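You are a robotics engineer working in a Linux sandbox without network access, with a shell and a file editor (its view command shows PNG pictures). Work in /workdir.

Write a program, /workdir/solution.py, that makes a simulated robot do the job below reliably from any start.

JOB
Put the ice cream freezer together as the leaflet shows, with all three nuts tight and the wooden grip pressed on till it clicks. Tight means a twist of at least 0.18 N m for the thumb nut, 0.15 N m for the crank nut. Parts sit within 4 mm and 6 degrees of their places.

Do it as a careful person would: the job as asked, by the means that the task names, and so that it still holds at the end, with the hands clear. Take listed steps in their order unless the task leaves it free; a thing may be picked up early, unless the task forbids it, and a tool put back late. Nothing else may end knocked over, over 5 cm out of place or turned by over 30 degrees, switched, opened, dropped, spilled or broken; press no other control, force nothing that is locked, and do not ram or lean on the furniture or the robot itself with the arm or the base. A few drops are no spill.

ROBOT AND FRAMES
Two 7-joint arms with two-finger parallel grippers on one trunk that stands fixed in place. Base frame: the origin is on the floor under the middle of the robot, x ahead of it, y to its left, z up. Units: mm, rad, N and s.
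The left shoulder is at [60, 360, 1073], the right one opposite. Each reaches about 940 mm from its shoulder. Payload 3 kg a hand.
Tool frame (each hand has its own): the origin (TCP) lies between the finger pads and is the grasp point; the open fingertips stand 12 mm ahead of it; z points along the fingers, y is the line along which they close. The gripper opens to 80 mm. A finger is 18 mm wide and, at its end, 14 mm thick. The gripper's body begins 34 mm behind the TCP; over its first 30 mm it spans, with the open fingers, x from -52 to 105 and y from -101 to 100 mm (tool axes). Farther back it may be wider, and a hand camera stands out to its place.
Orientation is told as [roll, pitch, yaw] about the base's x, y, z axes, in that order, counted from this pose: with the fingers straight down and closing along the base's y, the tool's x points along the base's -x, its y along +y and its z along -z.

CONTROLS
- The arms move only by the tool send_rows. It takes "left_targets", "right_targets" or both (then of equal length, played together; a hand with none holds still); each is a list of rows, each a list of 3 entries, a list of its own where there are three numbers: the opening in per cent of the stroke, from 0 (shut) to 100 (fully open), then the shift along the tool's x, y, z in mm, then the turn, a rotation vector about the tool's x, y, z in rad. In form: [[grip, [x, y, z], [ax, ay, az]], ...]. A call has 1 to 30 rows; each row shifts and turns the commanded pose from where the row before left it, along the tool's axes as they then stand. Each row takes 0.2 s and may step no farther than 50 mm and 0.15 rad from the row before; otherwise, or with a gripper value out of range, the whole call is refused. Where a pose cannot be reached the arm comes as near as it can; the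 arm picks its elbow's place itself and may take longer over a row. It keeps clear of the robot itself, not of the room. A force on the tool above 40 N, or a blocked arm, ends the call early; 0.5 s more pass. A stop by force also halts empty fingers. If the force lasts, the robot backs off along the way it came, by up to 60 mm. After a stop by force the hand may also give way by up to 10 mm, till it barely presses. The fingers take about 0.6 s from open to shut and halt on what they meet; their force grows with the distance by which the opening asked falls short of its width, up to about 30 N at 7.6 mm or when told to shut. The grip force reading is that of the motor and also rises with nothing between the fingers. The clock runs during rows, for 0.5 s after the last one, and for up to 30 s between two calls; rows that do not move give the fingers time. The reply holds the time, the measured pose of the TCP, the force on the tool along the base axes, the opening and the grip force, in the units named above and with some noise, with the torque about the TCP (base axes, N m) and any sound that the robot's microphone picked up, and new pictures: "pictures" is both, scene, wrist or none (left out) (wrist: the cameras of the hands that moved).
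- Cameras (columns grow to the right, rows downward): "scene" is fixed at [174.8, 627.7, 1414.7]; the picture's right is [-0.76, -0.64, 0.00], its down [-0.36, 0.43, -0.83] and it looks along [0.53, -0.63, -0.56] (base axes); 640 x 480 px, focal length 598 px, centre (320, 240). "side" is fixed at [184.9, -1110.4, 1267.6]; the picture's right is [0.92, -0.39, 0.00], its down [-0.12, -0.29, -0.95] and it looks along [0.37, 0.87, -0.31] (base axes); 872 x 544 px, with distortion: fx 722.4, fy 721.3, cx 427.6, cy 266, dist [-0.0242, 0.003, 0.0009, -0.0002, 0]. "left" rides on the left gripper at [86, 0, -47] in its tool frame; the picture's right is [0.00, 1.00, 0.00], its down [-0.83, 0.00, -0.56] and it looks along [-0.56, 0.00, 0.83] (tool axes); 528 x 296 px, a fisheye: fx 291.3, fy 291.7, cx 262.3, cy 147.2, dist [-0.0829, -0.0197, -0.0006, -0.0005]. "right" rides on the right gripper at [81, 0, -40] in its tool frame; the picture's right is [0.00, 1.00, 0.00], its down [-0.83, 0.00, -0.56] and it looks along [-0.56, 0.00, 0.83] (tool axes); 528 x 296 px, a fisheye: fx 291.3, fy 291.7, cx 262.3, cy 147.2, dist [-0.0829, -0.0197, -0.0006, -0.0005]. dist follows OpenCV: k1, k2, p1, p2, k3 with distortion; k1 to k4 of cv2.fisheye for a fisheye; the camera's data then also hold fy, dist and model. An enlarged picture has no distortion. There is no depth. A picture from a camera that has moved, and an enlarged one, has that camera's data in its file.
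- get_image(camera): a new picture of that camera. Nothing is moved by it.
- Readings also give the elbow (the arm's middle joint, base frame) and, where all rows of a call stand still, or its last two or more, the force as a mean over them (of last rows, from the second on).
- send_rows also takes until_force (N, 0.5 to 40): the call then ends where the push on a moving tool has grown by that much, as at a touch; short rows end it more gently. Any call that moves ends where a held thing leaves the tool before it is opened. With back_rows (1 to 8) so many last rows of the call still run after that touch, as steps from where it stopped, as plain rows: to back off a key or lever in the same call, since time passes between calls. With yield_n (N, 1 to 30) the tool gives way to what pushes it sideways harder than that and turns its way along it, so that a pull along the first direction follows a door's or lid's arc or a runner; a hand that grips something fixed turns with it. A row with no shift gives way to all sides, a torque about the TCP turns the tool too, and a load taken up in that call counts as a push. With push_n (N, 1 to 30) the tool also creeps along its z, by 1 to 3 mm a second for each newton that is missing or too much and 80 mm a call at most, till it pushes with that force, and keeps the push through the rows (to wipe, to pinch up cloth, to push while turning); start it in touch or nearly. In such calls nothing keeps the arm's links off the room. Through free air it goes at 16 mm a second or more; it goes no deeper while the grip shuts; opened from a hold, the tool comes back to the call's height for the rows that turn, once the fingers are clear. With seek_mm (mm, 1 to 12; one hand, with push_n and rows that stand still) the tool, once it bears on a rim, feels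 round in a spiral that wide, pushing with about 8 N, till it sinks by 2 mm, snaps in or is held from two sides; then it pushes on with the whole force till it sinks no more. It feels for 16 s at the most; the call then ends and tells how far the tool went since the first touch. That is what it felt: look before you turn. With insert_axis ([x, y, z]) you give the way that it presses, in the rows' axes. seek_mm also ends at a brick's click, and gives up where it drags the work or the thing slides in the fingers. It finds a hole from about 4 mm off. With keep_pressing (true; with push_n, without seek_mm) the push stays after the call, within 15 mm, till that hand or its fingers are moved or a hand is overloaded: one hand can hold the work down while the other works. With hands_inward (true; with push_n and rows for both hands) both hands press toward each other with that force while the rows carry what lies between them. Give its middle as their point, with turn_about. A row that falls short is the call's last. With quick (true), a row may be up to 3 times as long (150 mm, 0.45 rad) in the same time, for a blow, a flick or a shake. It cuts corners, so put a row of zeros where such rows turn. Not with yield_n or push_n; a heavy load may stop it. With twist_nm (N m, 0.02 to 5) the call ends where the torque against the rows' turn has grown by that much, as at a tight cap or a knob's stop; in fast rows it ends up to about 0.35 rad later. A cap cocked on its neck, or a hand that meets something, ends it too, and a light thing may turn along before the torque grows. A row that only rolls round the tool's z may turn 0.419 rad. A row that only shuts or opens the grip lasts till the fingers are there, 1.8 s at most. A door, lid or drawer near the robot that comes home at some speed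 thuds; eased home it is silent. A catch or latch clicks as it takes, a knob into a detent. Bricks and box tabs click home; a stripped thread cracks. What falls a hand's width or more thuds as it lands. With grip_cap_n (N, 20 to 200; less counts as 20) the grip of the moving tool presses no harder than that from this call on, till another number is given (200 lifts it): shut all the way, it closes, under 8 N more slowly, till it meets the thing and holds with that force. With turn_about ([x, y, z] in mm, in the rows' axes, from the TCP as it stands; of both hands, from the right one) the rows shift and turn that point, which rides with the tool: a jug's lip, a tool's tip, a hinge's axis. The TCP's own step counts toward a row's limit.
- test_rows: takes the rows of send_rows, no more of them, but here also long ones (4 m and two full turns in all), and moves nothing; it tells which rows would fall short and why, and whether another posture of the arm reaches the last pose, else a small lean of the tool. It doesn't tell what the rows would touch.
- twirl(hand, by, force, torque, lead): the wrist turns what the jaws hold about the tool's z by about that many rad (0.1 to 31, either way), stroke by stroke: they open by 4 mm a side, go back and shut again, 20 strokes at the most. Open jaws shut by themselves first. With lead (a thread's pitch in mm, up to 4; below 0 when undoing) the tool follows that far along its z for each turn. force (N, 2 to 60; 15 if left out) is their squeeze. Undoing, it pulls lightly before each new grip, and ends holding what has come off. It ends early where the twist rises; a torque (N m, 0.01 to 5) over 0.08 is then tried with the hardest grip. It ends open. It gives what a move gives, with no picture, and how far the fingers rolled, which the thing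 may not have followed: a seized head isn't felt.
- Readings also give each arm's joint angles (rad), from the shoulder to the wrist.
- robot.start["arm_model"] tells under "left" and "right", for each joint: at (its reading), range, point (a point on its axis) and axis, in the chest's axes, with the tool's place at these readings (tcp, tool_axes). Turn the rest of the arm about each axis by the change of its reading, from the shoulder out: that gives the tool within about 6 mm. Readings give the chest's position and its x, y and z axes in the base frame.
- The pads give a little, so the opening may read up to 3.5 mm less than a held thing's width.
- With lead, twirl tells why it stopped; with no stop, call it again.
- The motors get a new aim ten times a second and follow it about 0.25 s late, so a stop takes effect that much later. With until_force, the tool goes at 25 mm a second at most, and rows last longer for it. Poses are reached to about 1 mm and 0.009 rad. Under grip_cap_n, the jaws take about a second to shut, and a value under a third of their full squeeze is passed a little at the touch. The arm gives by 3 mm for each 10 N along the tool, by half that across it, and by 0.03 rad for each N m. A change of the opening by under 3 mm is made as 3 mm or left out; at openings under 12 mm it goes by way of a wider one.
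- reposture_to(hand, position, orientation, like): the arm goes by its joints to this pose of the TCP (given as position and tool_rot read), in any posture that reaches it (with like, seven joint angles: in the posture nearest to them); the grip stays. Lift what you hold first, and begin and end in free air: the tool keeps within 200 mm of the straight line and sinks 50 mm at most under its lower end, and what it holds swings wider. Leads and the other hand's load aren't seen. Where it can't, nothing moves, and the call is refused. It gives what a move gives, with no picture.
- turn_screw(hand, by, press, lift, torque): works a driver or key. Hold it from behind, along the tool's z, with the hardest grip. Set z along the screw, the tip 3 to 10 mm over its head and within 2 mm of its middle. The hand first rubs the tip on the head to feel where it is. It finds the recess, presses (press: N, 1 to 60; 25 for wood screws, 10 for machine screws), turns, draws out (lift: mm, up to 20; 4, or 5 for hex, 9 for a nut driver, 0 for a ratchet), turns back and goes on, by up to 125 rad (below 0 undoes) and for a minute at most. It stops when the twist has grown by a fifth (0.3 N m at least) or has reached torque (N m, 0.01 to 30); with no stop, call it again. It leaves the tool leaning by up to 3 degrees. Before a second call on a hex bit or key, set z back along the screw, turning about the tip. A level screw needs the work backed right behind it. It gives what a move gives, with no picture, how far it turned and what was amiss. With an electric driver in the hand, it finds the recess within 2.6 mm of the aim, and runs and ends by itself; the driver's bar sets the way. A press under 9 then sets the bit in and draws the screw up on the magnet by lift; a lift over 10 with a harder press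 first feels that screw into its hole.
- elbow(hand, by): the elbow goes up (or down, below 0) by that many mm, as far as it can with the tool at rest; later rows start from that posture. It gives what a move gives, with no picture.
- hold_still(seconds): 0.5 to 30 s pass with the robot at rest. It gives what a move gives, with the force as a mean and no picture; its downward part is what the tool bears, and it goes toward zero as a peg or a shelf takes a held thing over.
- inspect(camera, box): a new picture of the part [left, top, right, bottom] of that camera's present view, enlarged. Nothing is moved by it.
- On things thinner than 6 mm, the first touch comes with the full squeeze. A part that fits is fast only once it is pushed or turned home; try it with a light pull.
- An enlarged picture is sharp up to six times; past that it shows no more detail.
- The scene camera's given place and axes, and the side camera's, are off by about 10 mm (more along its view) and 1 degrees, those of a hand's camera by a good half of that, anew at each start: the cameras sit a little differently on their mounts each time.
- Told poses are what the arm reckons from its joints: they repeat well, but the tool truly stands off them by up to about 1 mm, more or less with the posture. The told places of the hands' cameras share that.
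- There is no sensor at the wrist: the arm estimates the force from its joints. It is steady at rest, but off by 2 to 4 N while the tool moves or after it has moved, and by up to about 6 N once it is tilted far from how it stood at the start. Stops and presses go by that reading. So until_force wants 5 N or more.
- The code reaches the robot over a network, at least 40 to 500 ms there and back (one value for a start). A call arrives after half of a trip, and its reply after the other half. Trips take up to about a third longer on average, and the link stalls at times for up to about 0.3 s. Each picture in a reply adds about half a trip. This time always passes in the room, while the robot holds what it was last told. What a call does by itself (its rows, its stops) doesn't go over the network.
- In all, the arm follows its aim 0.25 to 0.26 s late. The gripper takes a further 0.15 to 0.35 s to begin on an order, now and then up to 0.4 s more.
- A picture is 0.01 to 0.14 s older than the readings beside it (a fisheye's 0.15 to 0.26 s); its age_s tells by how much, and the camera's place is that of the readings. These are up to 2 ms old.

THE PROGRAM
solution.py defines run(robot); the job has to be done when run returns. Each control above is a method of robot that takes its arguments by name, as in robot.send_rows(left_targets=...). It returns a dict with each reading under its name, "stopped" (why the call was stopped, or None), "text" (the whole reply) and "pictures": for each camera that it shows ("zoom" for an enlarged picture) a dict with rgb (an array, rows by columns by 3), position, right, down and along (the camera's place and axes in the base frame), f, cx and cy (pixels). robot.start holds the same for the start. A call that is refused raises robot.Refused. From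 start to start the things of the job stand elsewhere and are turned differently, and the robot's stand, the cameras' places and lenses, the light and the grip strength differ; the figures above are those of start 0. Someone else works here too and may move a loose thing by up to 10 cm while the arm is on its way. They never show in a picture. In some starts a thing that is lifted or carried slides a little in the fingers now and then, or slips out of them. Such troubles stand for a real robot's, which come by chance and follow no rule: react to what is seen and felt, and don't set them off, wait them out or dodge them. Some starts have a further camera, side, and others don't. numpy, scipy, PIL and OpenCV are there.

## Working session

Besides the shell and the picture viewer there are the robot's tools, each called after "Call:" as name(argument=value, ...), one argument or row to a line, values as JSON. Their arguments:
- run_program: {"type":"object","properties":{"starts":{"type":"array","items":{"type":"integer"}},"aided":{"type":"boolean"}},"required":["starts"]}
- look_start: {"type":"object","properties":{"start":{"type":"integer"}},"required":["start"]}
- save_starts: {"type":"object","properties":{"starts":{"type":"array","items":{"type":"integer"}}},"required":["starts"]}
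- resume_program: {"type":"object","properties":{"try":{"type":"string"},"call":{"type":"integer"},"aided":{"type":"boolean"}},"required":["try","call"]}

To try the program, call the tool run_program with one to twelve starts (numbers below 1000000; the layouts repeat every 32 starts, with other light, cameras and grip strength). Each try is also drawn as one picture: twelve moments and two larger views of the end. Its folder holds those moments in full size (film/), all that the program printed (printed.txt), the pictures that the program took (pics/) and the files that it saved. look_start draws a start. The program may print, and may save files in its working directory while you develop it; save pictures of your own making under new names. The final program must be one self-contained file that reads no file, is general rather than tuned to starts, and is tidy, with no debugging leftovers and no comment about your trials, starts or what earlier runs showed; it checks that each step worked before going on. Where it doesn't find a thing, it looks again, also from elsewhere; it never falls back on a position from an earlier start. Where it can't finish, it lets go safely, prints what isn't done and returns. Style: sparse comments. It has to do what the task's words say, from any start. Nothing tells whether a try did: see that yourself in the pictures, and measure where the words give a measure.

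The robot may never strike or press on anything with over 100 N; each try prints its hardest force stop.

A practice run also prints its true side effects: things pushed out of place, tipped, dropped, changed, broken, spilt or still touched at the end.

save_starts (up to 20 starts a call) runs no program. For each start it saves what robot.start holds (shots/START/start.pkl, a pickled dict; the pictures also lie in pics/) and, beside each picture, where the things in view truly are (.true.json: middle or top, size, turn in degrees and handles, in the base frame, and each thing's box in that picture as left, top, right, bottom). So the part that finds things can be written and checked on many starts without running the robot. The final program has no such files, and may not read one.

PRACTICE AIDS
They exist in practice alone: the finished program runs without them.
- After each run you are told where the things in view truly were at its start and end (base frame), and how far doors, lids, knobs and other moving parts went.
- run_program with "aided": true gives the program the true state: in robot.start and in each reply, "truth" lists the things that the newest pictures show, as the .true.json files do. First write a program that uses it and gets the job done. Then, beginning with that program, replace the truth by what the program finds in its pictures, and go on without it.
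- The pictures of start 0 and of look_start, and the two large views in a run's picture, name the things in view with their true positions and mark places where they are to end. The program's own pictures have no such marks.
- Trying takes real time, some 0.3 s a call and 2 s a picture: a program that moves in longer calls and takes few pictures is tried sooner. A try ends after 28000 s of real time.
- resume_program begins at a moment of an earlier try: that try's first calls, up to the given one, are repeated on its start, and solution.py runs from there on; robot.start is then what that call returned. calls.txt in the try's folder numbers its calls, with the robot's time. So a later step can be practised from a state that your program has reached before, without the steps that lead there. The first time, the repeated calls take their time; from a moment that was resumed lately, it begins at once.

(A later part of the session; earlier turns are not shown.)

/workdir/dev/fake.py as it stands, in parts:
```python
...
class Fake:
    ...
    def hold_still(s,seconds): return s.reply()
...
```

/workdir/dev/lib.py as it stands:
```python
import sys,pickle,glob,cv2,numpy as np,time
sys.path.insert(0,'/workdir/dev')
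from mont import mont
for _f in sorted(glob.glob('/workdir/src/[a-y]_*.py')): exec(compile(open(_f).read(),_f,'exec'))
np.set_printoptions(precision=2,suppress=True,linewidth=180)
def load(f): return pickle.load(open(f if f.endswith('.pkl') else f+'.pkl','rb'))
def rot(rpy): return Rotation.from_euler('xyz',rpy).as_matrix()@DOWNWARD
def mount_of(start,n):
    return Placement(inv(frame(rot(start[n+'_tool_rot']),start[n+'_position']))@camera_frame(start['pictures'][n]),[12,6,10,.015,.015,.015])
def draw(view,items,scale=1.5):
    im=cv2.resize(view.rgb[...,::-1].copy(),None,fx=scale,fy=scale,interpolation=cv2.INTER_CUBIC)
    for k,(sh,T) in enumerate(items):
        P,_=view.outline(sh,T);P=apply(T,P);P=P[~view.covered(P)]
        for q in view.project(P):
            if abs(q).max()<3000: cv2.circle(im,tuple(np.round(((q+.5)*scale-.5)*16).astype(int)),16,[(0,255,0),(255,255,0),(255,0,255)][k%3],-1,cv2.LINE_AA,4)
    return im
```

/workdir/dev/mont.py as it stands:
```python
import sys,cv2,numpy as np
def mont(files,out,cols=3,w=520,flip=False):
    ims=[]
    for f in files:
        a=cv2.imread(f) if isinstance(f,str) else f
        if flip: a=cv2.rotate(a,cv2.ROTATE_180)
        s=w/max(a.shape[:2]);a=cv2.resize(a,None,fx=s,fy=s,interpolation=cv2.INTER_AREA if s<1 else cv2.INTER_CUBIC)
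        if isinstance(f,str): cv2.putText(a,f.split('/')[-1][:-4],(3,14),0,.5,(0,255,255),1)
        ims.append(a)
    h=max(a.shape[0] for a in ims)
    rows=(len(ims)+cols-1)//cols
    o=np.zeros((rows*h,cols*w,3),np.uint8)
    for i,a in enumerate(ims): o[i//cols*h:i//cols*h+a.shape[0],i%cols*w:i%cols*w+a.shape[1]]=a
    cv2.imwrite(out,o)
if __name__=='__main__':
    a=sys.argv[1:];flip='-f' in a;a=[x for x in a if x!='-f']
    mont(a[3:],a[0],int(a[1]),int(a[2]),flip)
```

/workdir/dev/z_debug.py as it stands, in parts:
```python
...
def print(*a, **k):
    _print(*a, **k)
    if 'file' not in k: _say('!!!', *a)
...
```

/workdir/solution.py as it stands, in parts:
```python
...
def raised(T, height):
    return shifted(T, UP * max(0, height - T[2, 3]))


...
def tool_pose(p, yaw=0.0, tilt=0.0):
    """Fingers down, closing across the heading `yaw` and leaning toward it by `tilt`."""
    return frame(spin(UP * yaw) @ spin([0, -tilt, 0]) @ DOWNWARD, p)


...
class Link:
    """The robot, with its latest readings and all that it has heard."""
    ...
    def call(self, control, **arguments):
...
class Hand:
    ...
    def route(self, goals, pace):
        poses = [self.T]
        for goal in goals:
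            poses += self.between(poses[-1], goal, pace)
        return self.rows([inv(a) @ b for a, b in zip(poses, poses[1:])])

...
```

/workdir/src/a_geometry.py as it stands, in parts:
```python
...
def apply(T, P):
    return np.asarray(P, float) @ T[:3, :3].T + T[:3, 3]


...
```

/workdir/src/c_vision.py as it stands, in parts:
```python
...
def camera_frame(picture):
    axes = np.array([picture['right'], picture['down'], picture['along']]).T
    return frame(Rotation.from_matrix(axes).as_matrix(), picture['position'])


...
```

```bash
cd /workdir; ls runs/030_start43/film; tail -5 runs/030_start43/printed.txt | cut -c1-200; sed -n 283,296p runs/030_start43/log.txt | cut -c1-220; f=$(ls runs/030_start43/film/* | tail -4); python3 dev/mont.py /tmp/m.png 2 700 $f
```

```text
00_0s.png
01_48s.png
02_123s.png
03_196s.png
04_278s.png
05_416s.png
06_651s.png
07_888s.png
08_1163s.png
09_1363s.png
10_1601s.png
11_1871s.png
While tightening the crank nut: stopped in row 24 (left hand): the arm was blocked (forearm on something outside); the commanded pose is now the measured one.
While tightening the crank nut: stopped in row 4 (left hand): the arm was blocked (forearm on something outside); the commanded pose is now the measured one.
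While tightening the crank nut: stopped in row 5 (left hand): the arm was blocked (forearm on something outside); the commanded pose is now the measured one.
While tightening the crank nut: stopped in row 4 (left hand): the arm was blocked (forearm on something outside); the commanded pose is now the measured one.
Not done: tightening the crank nut, mounting the wooden grip, pressing the wooden grip on, setting the crank as shown
1813 c892   feel free [688.1 -23.7 944.8 y-93.5 l0.1] off [-0.49 -0.51 -0.25] F [ 0.2 -0.1 -0.7] o 36.8
1836 c900    STOP stopped in row 15 (left hand): the held thing left the tool; the commanded pose is now the measured one
1839 c902 !!! While tightening the crank nut: stopped in row 15 (left hand): the held thing left the tool; the commanded pose is now the measured one.
1849 c907    STOP stopped in row 24 (left hand): the arm was blocked (forearm on something outside); the commanded pose is now the measured one
1849 c907    TEXT ['the left forearm leant on something, up to 51 N']
1849 c907 !!! While tightening the crank nut: stopped in row 24 (left hand): the arm was blocked (forearm on something outside); the commanded pose is now the measured one.
1850 c908    TEXT ['the left forearm leant on something, up to 15 N']
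1851 c909    TEXT ['the left forearm leant on something, up to 13 N']
1852 c910    TEXT ['the left forearm leant on something, up to 14 N']
1853 c911    TEXT ['the left forearm leant on something, up to 14 N']
1855 c912    STOP stopped in row 4 (left hand): the arm was blocked (forearm on something outside); the commanded pose is now the measured one
1855 c912    TEXT ['the left forearm leant on something, up to 41 N', 'hardest press of base, trunk or arm so far: 40 N']
1855 c912 !!! While tightening the crank nut: stopped in row 4 (left hand): the arm was blocked (forearm on something outside); the commanded pose is now the measured one.
1856 c913    TEXT ['hardest press of base, trunk or arm so far: 40 N']
```

View /tmp/m.png

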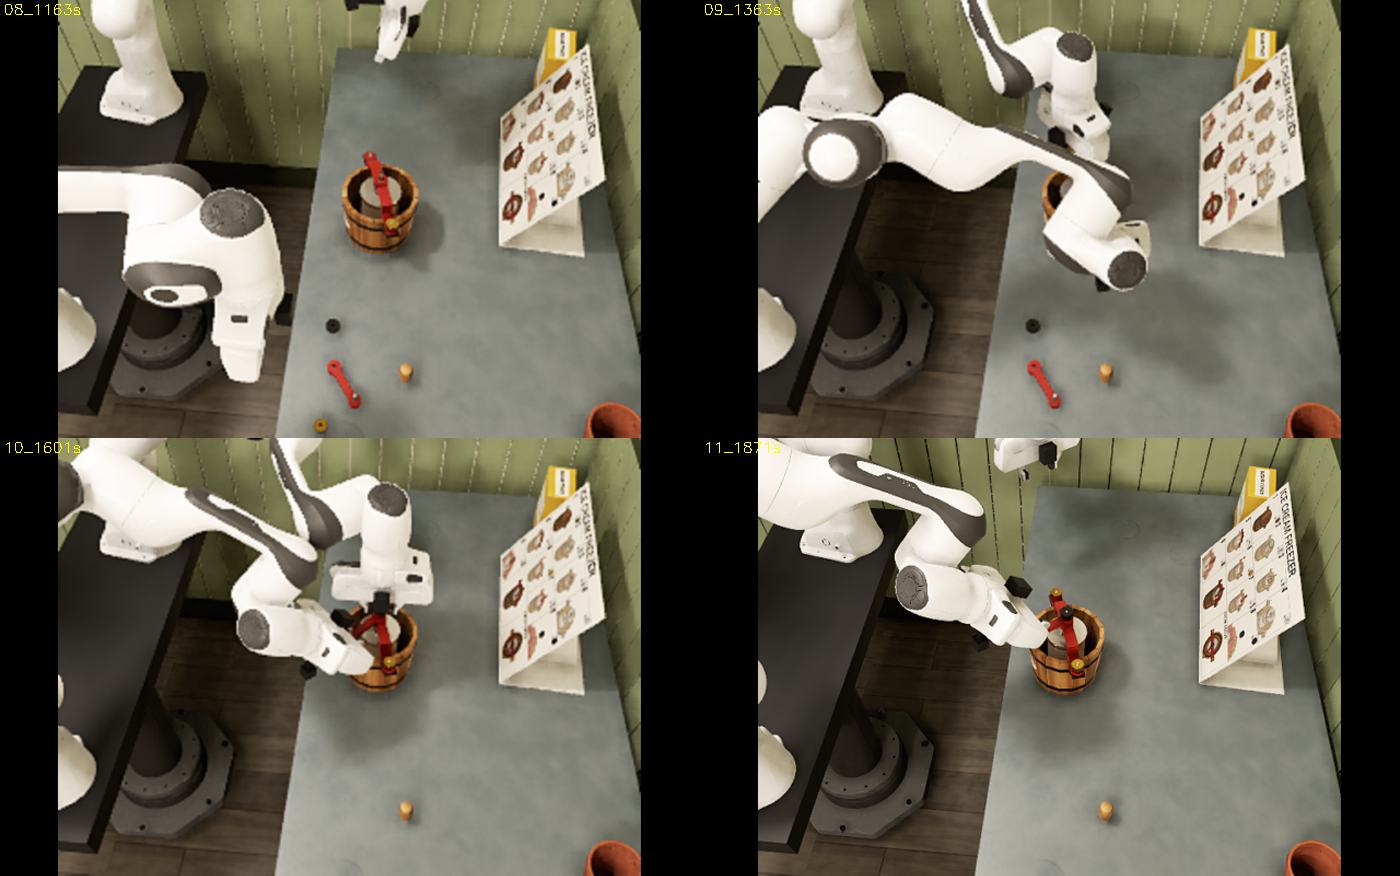

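```bash
cd /workdir; cat src/[a-f]_*.py > solution.py; cat >> solution.py <<'E'

def run(robot):
    link=Link(robot)
    pics={n:dict(position=[0,0,0],right=[1,0,0],down=[0,1,0],along=[0,0,1]) for n in ('left','right')}
    link.readings.update(robot.hold_still(seconds=0.5)); link.readings['pictures']=pics
    h=Hand(link,'left'); h.jaws=40
    def show(tag):
        r=link.readings
        x=[l[:110] for l in r['text'].split('\n') if not l.startswith(('left_','right_','chest','clock','left joints')) and l.strip()]
        print(tag,r['left_position'],r['left_tool_rot'],'E',r['left_elbow'],r['left_joint angles'],x)
    show('start');r=link.readings;print(r['right_position'],r['right_elbow'],r['right_joint angles'])
    rows=h.route([raised(h.T,1080),tool_pose((540,460,1080))],30);print(len(rows))
    for k in range(0,len(rows),4):
        r=link.call('send_rows',left_targets=rows[k:k+4],pictures='scene' if k in (16,20) else 'none');show(k)
        if r['stopped']: break
E
```

```text
(no output)
```

Call:
resume_program(
  try="030_start43",
  call=906,
)

```text
start 43: the program ran to its end; ended at 1849 s after 10 calls; force stops 0; side effects: none; picture: runs/033_start43/film.png
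truly, at the start (base frame, mm): freezer tub middle [825.0, 23.0, 820.0], turned -72.0 degrees; cream can middle [860.0, 269.0, 799.0], turned -82.0 degrees; dasher middle [642.0, 105.0, 831.0], turned -112.0 degrees; can lid middle [673.0, 346.0, 754.0], turned -98.0 degrees; bridge middle [843.0, -250.0, 761.0], turned -86.0 degrees; crank arm middle [712.0, -219.0, 759.0], turned -84.0 degrees; thumb nut middle [578.0, -165.0, 748.0], turned -29.0 degrees; thumb nut middle [653.0, -224.0, 748.0], turned 8.0 degrees; crank nut middle [622.0, -286.0, 748.0], turned -35.0 degrees; wooden grip middle [776.0, -380.0, 762.0], turned -32.0 degrees
truly, at the end (base frame, mm): freezer tub middle [699.0, -41.0, 820.0], turned -77.0 degrees; cream can middle [699.0, -42.0, 819.0], turned -69.0 degrees; dasher middle [700.0, -41.0, 854.0], turned -154.0 degrees; can lid middle [699.0, -41.0, 884.0], turned -84.0 degrees; bridge middle [699.0, -41.0, 896.0], turned -77.0 degrees; crank arm middle [663.0, -58.0, 933.0], turned -154.0 degrees; thumb nut middle [676.0, 58.0, 890.0], turned -96.0 degrees; thumb nut middle [722.0, -140.0, 890.0], turned 17.0 degrees; crank nut middle [700.0, -41.0, 944.0], turned -105.0 degrees; wooden grip middle [776.0, -380.0, 762.0], turned -32.0 degrees
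start [709.7, -17.7, 1037.4] [0.005, 0.002, -2.967] E [344.9, 294.0, 1219.0] [-0.017, 0.96, 1.026, 1.058, -0.78, 1.478, -2.14] []
[599.8, -92.4, 1018.8] [120.9, -241.1, 1371.0] [-1.438, -0.257, 1.955, 2.243, 1.845, 0.276, -1.766]
36
0 [708.3, -13.4, 1080.0] [0.007, 0.004, -2.941] E [337.1, 287.0, 1229.0] [0.01, 0.925, 1.025, 0.979, -0.75, 1.555, -2.143] []
4 [695.9, 21.2, 1080.6] [0.003, 0.004, -2.719] E [328.9, 330.1, 1255.9] [-0.162, 0.836, 1.086, 1.203, -0.721, 1.485, -1.906] []
8 [674.4, 82.1, 1080.4] [0.0, 0.004, -2.348] E [297.0, 379.2, 1297.0] [-0.401, 0.681, 1.134, 1.482, -0.625, 1.374, -1.578] []
12 [646.3, 158.0, 1080.3] [0.005, -0.002, -1.866] E [238.0, 404.9, 1343.1] [-0.677, 0.454, 1.178, 1.756, -0.445, 1.229, -1.248] []
16 [617.7, 242.3, 1080.4] [0.002, -0.002, -1.351] E [169.8, 384.9, 1380.1] [-1.0, 0.18, 1.265, 1.969, -0.188, 1.122, -1.009] []
20 [588.3, 323.7, 1080.9] [0.004, -0.002, -0.847] E [121.0, 307.0, 1390.0] [-1.166, -0.175, 1.189, 2.114, 0.18, 1.096, -0.911] []
24 [563.3, 392.4, 1081.0] [-0.002, 0.0, -0.41] E [109.1, 280.9, 1386.0] [-1.22, -0.302, 1.082, 2.19, 0.298, 1.117, -0.703] []
28 [546.8, 441.2, 1081.2] [-0.002, -0.001, -0.115] E [110.0, 271.8, 1384.2] [-1.297, -0.354, 1.047, 2.224, 0.342, 1.126, -0.546] []
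32 [539.3, 459.9, 1081.0] [0.003, 0.0, -0.002] E [109.9, 271.0, 1383.1] [-1.318, -0.367, 1.031, 2.236, 0.346, 1.124, -0.475] []
```

```bash
cd /workdir; cut -c1-260 runs/033_start43/printed.txt
```

```text
start [709.7, -17.7, 1037.4] [0.005, 0.002, -2.967] E [344.9, 294.0, 1219.0] [-0.017, 0.96, 1.026, 1.058, -0.78, 1.478, -2.14] []
[599.8, -92.4, 1018.8] [120.9, -241.1, 1371.0] [-1.438, -0.257, 1.955, 2.243, 1.845, 0.276, -1.766]
36
0 [708.3, -13.4, 1080.0] [0.007, 0.004, -2.941] E [337.1, 287.0, 1229.0] [0.01, 0.925, 1.025, 0.979, -0.75, 1.555, -2.143] []
4 [695.9, 21.2, 1080.6] [0.003, 0.004, -2.719] E [328.9, 330.1, 1255.9] [-0.162, 0.836, 1.086, 1.203, -0.721, 1.485, -1.906] []
8 [674.4, 82.1, 1080.4] [0.0, 0.004, -2.348] E [297.0, 379.2, 1297.0] [-0.401, 0.681, 1.134, 1.482, -0.625, 1.374, -1.578] []
12 [646.3, 158.0, 1080.3] [0.005, -0.002, -1.866] E [238.0, 404.9, 1343.1] [-0.677, 0.454, 1.178, 1.756, -0.445, 1.229, -1.248] []
16 [617.7, 242.3, 1080.4] [0.002, -0.002, -1.351] E [169.8, 384.9, 1380.1] [-1.0, 0.18, 1.265, 1.969, -0.188, 1.122, -1.009] []
20 [588.3, 323.7, 1080.9] [0.004, -0.002, -0.847] E [121.0, 307.0, 1390.0] [-1.166, -0.175, 1.189, 2.114, 0.18, 1.096, -0.911] []
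24 [563.3, 392.4, 1081.0] [-0.002, 0.0, -0.41] E [109.1, 280.9, 1386.0] [-1.22, -0.302, 1.082, 2.19, 0.298, 1.117, -0.703] []
28 [546.8, 441.2, 1081.2] [-0.002, -0.001, -0.115] E [110.0, 271.8, 1384.2] [-1.297, -0.354, 1.047, 2.224, 0.342, 1.126, -0.546] []
32 [539.3, 459.9, 1081.0] [0.003, 0.0, -0.002] E [109.9, 271.0, 1383.1] [-1.318, -0.367, 1.031, 2.236, 0.346, 1.124, -0.475] []
```

```bash
cd /workdir; cat > /tmp/a.py <<'E'
exec(open('/workdir/dev/lib.py').read())
import os
fs=[]
for s in range(0,32,2):
    st=load(f'/workdir/shots/{s}/start');p=st['pictures']['scene'];im=p['rgb'][...,::-1].copy();C=camera_frame(p)
    def pr(P):
        v=apply(inv(C),P);v=v[v[:,2]>50];return (v[:,:2]/v[:,2:]*p['f']+[p['cx'],p['cy']]).round().astype(np.int32)
    xs=np.arange(0,1300,20.)
    for y,z,c in ((600,740,(0,255,0)),(-580,740,(0,255,0)),(620,0,(0,0,255)),(720,0,(0,255,255)),(820,0,(255,0,255))):
        x=xs[xs>=535] if z else xs
        u=pr(np.c_[x,np.full(len(x),y),np.full(len(x),z)])
        if len(u)>1: cv2.polylines(im,[u],False,c,1)
    ys=np.arange(-580,601,20.);u=pr(np.c_[np.full(len(ys),535),ys,np.full(len(ys),740)]);cv2.polylines(im,[u],False,(0,255,0),1)
    u=pr(np.c_[np.full(len(ys),1010),ys,np.full(len(ys),740)]);cv2.polylines(im,[u],False,(255,255,0),1)
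    cv2.imwrite(f'/tmp/w{s}.png',im);fs.append(f'/tmp/w{s}.png')
os.system('python3 /workdir/dev/mont.py /tmp/m.png 4 480 '+' '.join(fs))
E
python3 /tmp/a.py
```

```text
(no output)
```

View /tmp/m.png

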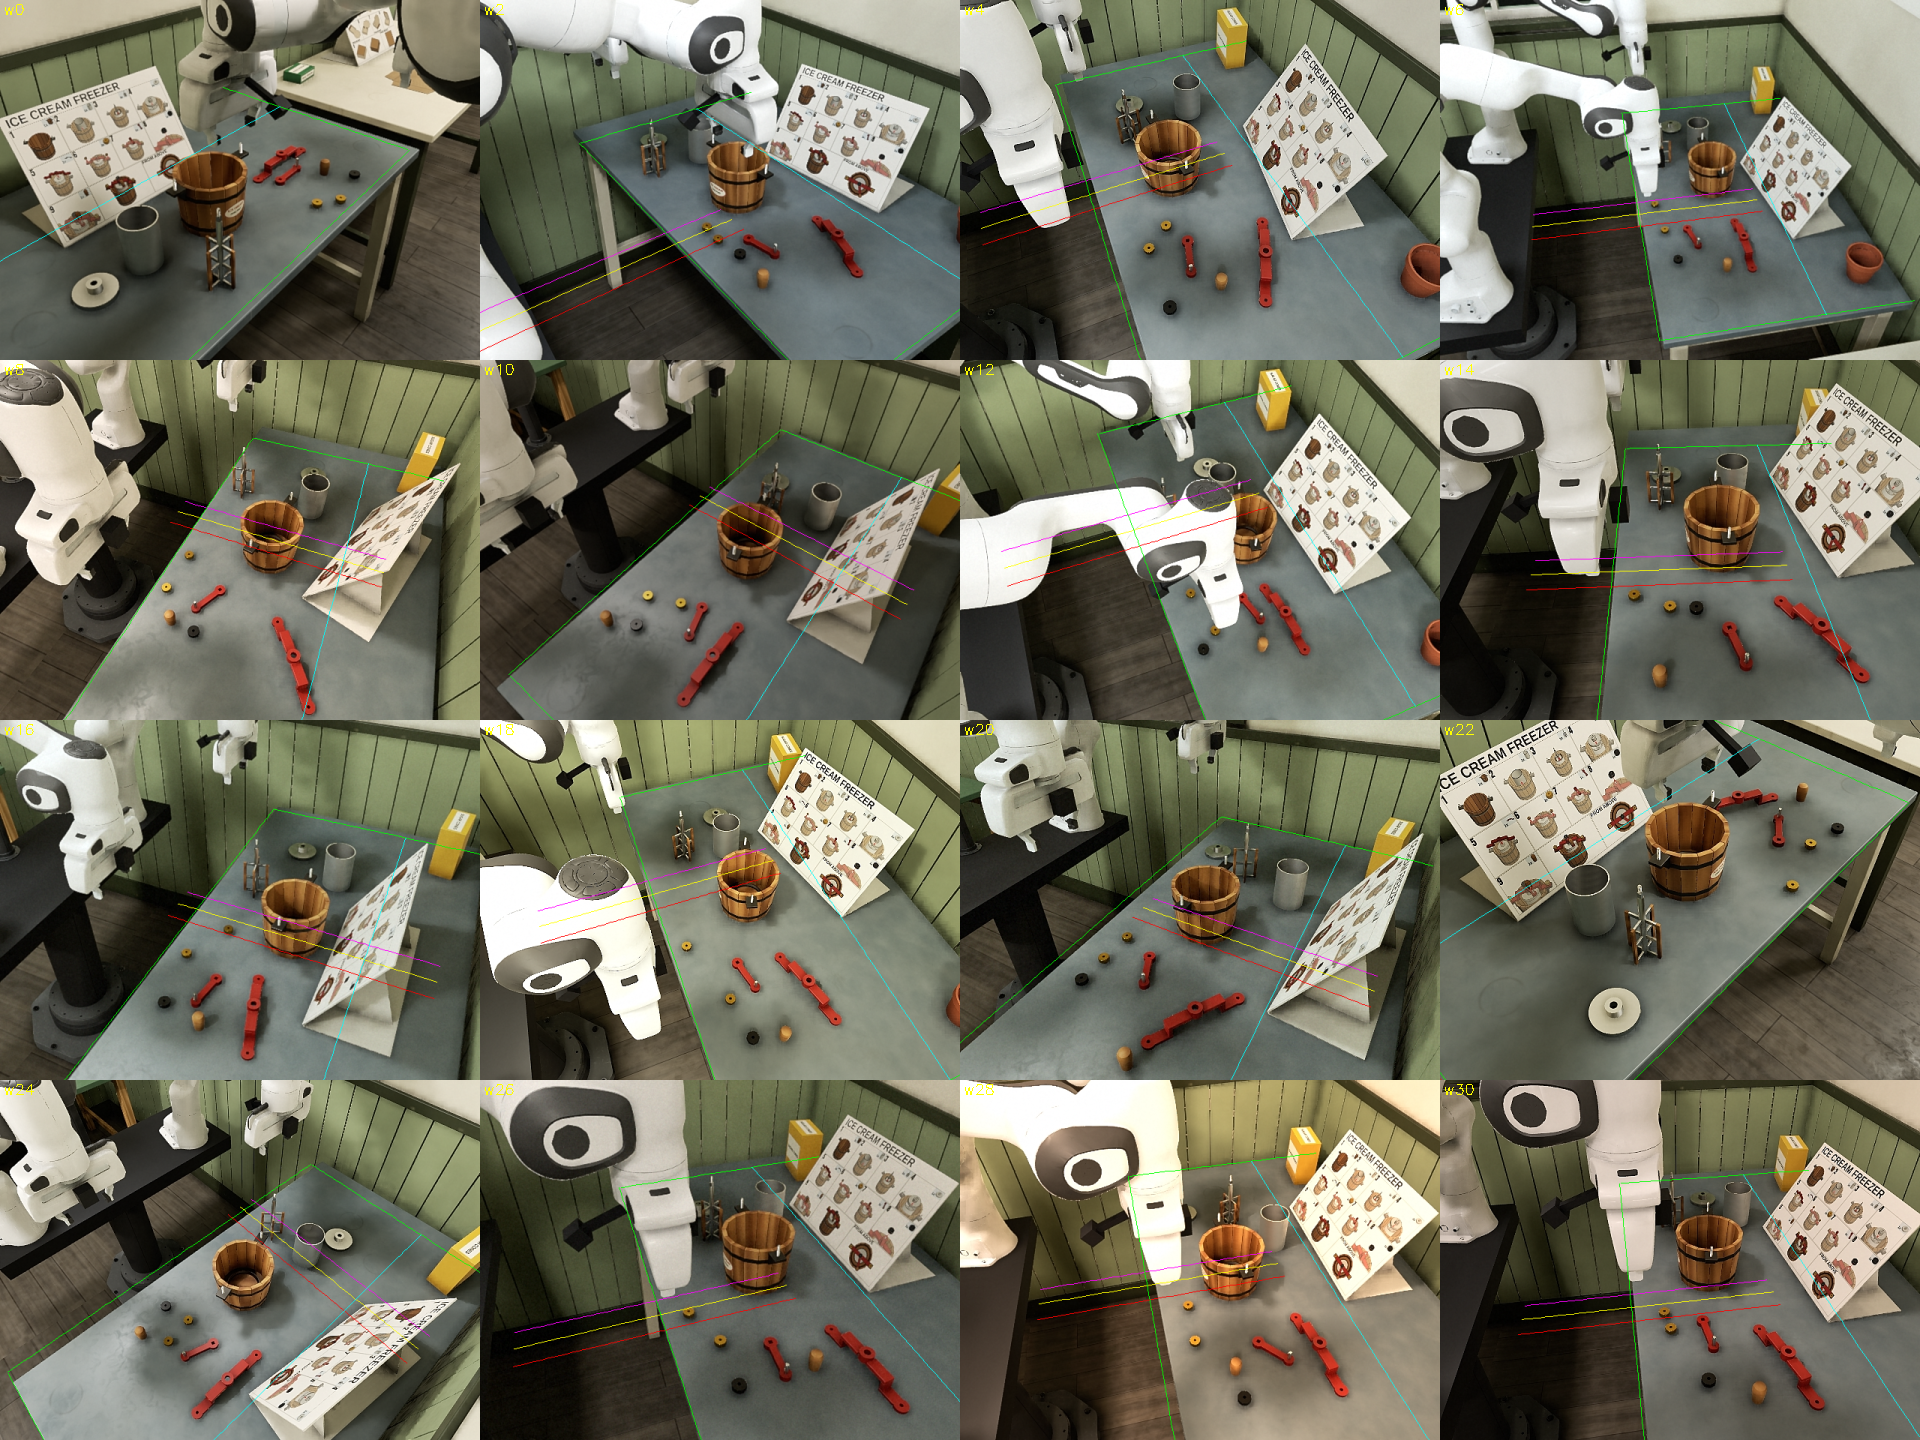

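```bash
cd /workdir; cat dev/fake.py; cat > /tmp/a.py <<'E'
import json,glob
for s in range(32):
    seen={}
    for f in glob.glob(f'/workdir/shots/{s}/**/*.true.json',recursive=True):
        j=json.load(open(f))
        for t in (j if isinstance(j,list) else j.get('things',[])):
            seen[t['name']]=t
    print(s,*[(n[:6],[round(v) for v in seen[n].get('middle',[0,0,0])[:2]],seen[n].get('turn_deg',seen[n].get('turn'))) for n in seen if n in('bridge','freezer tub','leaflet','crank arm')])
E
python3 /tmp/a.py
```

```text
"""Kinematic harness: fake.py first last step [drop] [move]"""
exec(open('/workdir/dev/lib.py').read())
import json,random
NAMES={'tub':'freezer tub','can':'cream can','lid':'can lid'}
def truth(k):
    t={}
    for f in glob.glob(f'/workdir/shots/{k}/pics/*.true.json'):
        for x in json.load(open(f))['things']: t[(x['name'],round(x['centre'][0]),round(x['centre'][1]))]=x
    return list(t.values())
class Fake:
    class Refused(Exception): pass
    def __init__(s,k):
        s.start=load(f'/workdir/shots/{k}/start.pkl'); s.T={n:frame(rot(s.start[n+'_tool_rot']),s.start[n+'_position']) for n in('left','right')}
        s.open={'left':80,'right':80}; s.rows=0; s.hits=Counter(); s.carry=0
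    def reply(s,stop=None):
        d={'stopped':stop}
        for n,T in s.T.items():
            d[n+'_position']=T[:3,3].copy(); d[n+'_tool_rot']=Rotation.from_matrix(T[:3,:3]@DOWNWARD).as_euler('xyz'); d[n+'_opening']=s.open[n]; d[n+'_contact_force']=[0,0,getattr(s,'f',0)]
        return d
    def send_rows(s,left_targets=None,right_targets=None,until_force=None):
        n,rows=('left',left_targets) if left_targets else ('right',right_targets); j=s.job; h=getattr(j,n)
        assert len(rows)<=30
        for g,v,w in rows:
            assert norm(v)<=50 and (norm(w)<=.15 or norm(w[:2])<1e-6 and abs(w[2])<.419) and 0<=g<=100,(g,v,w)
            G=s.T[n]@frame(spin(w),v); s.rows+=1
            if until_force and h.load and apply(G@h.carried,h.load.part.shape.skin)[:,2].min()<TABLE-.5: return s.reply('touch')
            s.T[n]=G
            s.open[n]=g*.8 if g>0 else (h.hold.width if h.hold and not s.__dict__.get('slipped') else 0)
            if h.strain(G)==np.inf:
                st=norm(h.wrist(G)-h.shoulder); tw=abs(h.coordinates(G)[6]-h.easy_yaw(G))
                if st>720 or tw>2.8: s.hits[f'{s.step}: reach {"stretch" if st>720 else "twist"}']+=1
            if 'tighten' in s.step or 'press' in s.step or 'setting' in s.step: continue
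            for t in j.others():
                if h.load is j.tub and t.seat is not None: continue
                if h.clearance(G,s.open[n],t.skin)<.7 and t is not s.target: s.hits[f'{s.step}: hand-{t.part.name}']+=1
                if h.load and not until_force and norm((t.heart-G[:3,3])[:2])<300 and cKDTree(t.skin).query(apply(G@h.carried,h.load.part.shape.skin))[0].min()<1.5 and not s.inserting: s.hits[f'{s.step}: {h.load.part.name}-{t.part.name}']+=1
            if h.load and h.load is not j.tub:
                s.carry+=1
                if s.drop and not s.inserting and G[2,3]>TABLE+150 and s.step.startswith('mounting') and h.load is j.things[s.drop[0]]:
                    s.pending[h.load]=s.dropped(h.load); s.drop=None; s.open[n]=0; s.slipped=True; return s.reply('left the tool')
        s.f=getattr(s,'f',0)+(10 if 'press' in s.step else 0)
        return s.reply()
    def dropped(s,t):
        j=s.job;r=s.rng
        while True:
            st=r.choice(t.part.stances) if r.random()<.7 else t.part.stances[0]
            a=np.arctan2(*(t.T-j.tub.T)[1::-1,3])+r.gauss(0,.6); d=r.uniform(88,130) if r.random()<.6 else r.uniform(130,300)
            T=upright(*(j.tub.T[:2,3]+d*np.array([np.cos(a),np.sin(a)])),TABLE,r.uniform(-pi,pi))@st; S=apply(T,t.part.shape.skin)
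            if S[:,0].min()>540 and cKDTree(j.obstacles(t)).query(S)[0].min()>4 and norm(S[:,:2]-j.tub.T[:2,3],axis=1).min()>76:
                s.log.append(f'DROP {t.part.name} lean{np.degrees(lean_of(T)):.0f} d{d:.0f} at {T[:2,3].round()}'); return T
    def hold_still(s,seconds): return s.reply()
    def twirl(s,**k): return s.reply('the twist at the wrist rose to the torque asked for')
class Dummy:
    covers=[]; tool=np.eye(4)
Hand.look=lambda *a:Dummy(); Hand.view=lambda *a:Dummy()
def locate(views,shape,T,*a,**k): return T,1.
def best_stance(views,part,spot,others): return [t for t in R.job.things if t.part is part and norm(t.heart-spot)<1][0].T,1.
class J(Job):
    def get_bearings(s):
        for h in s.hands: h.go(tool_pose((h.T[0,3],-h.side*230,1080)))
        ts=truth(R.k)
        for t in s.things:
            x=[x for x in ts if x['name']==NAMES.get(t.part.name,t.part.name)][0]; ts.remove(x)
            T=upright(*x['centre'][:2],TABLE,np.radians(x['yaw']))
            s.place(t,T@upright(-39) if t is s.crank else T)
        if 'move' in sys.argv:
            for t in R.rng.sample(s.things[1:],3):
                for _ in range(200):
                    a=R.rng.uniform(-pi,pi); T=shifted(t.T,R.rng.uniform(40,100)*np.array([np.cos(a),np.sin(a),0])); S=apply(T,t.part.shape.skin)
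                    if S[:,0].min()>550 and t.heart[0]+T[0,3]-t.T[0,3]<940 and cKDTree(s.obstacles(t)[:,:2]).query(S[:,:2])[0].min()>12 and norm(S[:,:2]-s.tub.T[:2,3],axis=1).min()>90: t.T=T;break
    def review(s,view):
        R.slipped=False;R.looks+=1
        for t in s.things:
            if t in R.pending: t.T=R.pending.pop(t); t.lost=True
            if t.lost:
                if t is not s.tub:
                    l=lean_of(t.T)
                    if .01<l<.5: t.T=upright(*t.T[:2,3],TABLE,yaw_of(t.T))
                    elif 1.6<l<2:
                        ax=np.cross(t.T[:3,2],UP); G=frame(spin(ax/norm(ax)*(l-pi/2))@t.T[:3,:3]); 
                        t.T=upright(*t.T[:2,3],TABLE,np.arctan2(G[1,2],G[0,2]))@t.part.stances[1]
                    t.doubtful=len(t.part.stances)>1
                t.lost=False
    def attempt(s,name,step): R.step=name; return super().attempt(name,step)
    def take(s,h,t,o):
        R.target=t; T=t.T@o.T; h.hold=o
        if not R.mounting: R.log.append(f'{h.name[0]}:{t.part.name}'+(f'({np.degrees(pi-lean_of(T)):.0f})' if lean_of(T)<3.1 else '')+('[ear]' if t is s.tub and o.width>20 else ''))
        R.mounting=False; super().take(h,t,o)
    def prepare(s,j): r=super().prepare(j); R.mounting=True; return r
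    def set_down(s,h,p):
        z=[];go=h.go;h.go=lambda *P,**k:(z.append(max(T[2,3] for T in P)-h.T[2,3]),go(*P,**k));t=h.load;d=norm(apply(p,t.part.heart)[:2]-t.heart[:2]); super().set_down(h,p);del h.go
        R.log[-1]+=f' up{z[0]:.0f} d{d:.0f}'+(f' lean{np.degrees(lean_of(p)):.0f} tilt{np.degrees(pi-lean_of(p@h.hold.T)):.0f}' if lean_of(p)>.01 or h.hold.pinch else '')
    def insert(s,*a):
        R.inserting=True; r=super().insert(*a); R.inserting=False; return r
_p=print
def print(*a,**k): R.log.append('!'+' '.join(map(str,a))[:110])
if __name__=='__main__':
  for k in range(*map(int,sys.argv[1:4])):
    R=Fake(k%32); R.k=k%32; R.rng=random.Random(k); R.log=[]; R.pending={}; R.mounting=R.inserting=False; R.target=None; R.looks=0; R.step=''
    R.drop=[R.rng.choice([1,3,4,4,5,5,6,6,7,8,9,9])] if 'drop' in sys.argv else None
    t0=time.process_time(); j=R.job=J(R); j.work()
    _p(k,'%.0fs'%(time.process_time()-t0),'rows',R.rows,'carry',R.carry,'; '.join(l for l in R.log if 'slipped out' not in l),dict(R.hits) or '',flush=True)
0 ('freeze', [0, 0], None) ('bridge', [0, 0], None) ('crank ', [0, 0], None)
1 ('freeze', [0, 0], None) ('bridge', [0, 0], None) ('crank ', [0, 0], None)
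2 ('freeze', [0, 0], None) ('bridge', [0, 0], None) ('crank ', [0, 0], None)
3 ('freeze', [0, 0], None) ('bridge', [0, 0], None) ('crank ', [0, 0], None)
4 ('freeze', [0, 0], None) ('bridge', [0, 0], None) ('crank ', [0, 0], None)
5 ('freeze', [0, 0], None) ('bridge', [0, 0], None) ('crank ', [0, 0], None)
6 ('freeze', [0, 0], None) ('bridge', [0, 0], None) ('crank ', [0, 0], None)
7 ('freeze', [0, 0], None) ('bridge', [0, 0], None) ('crank ', [0, 0], None)
8 ('freeze', [0, 0], None) ('bridge', [0, 0], None) ('crank ', [0, 0], None)
9 ('freeze', [0, 0], None) ('bridge', [0, 0], None) ('crank ', [0, 0], None)
10 ('freeze', [0, 0], None) ('bridge', [0, 0], None) ('crank ', [0, 0], None)
11 ('freeze', [0, 0], None) ('bridge', [0, 0], None) ('crank ', [0, 0], None)
12 ('freeze', [0, 0], None) ('bridge', [0, 0], None) ('crank ', [0, 0], None)
13 ('freeze', [0, 0], None) ('bridge', [0, 0], None) ('crank ', [0, 0], None)
14 ('freeze', [0, 0], None) ('bridge', [0, 0], None) ('crank ', [0, 0], None)
15 ('freeze', [0, 0], None) ('bridge', [0, 0], None) ('crank ', [0, 0], None)
16 ('freeze', [0, 0], None) ('bridge', [0, 0], None) ('crank ', [0, 0], None)
17 ('freeze', [0, 0], None) ('bridge', [0, 0], None) ('crank ', [0, 0], None)
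18 ('freeze', [0, 0], None) ('bridge', [0, 0], None) ('crank ', [0, 0], None)
19 ('freeze', [0, 0], None) ('bridge', [0, 0], None) ('crank ', [0, 0], None)
20 ('freeze', [0, 0], None) ('bridge', [0, 0], None) ('crank ', [0, 0], None)
21 ('freeze', [0, 0], None) ('bridge', [0, 0], None) ('crank ', [0, 0], None)
22 ('freeze', [0, 0], None) ('bridge', [0, 0], None) ('crank ', [0, 0], None)
23 ('freeze', [0, 0], None) ('bridge', [0, 0], None) ('crank ', [0, 0], None)
24 ('freeze', [0, 0], None) ('bridge', [0, 0], None) ('crank ', [0, 0], None)
25 ('freeze', [0, 0], None) ('bridge', [0, 0], None) ('crank ', [0, 0], None)
26 ('freeze', [0, 0], None) ('bridge', [0, 0], None) ('crank ', [0, 0], None)
27 ('freeze', [0, 0], None) ('bridge', [0, 0], None) ('crank ', [0, 0], None)
28 ('freeze', [0, 0], None) ('bridge', [0, 0], None) ('crank ', [0, 0], None)
29 ('freeze', [0, 0], None) ('bridge', [0, 0], None) ('crank ', [0, 0], None)
30 ('freeze', [0, 0], None) ('bridge', [0, 0], None) ('crank ', [0, 0], None)
31 ('freeze', [0, 0], None) ('bridge', [0, 0], None) ('crank ', [0, 0], None)
```

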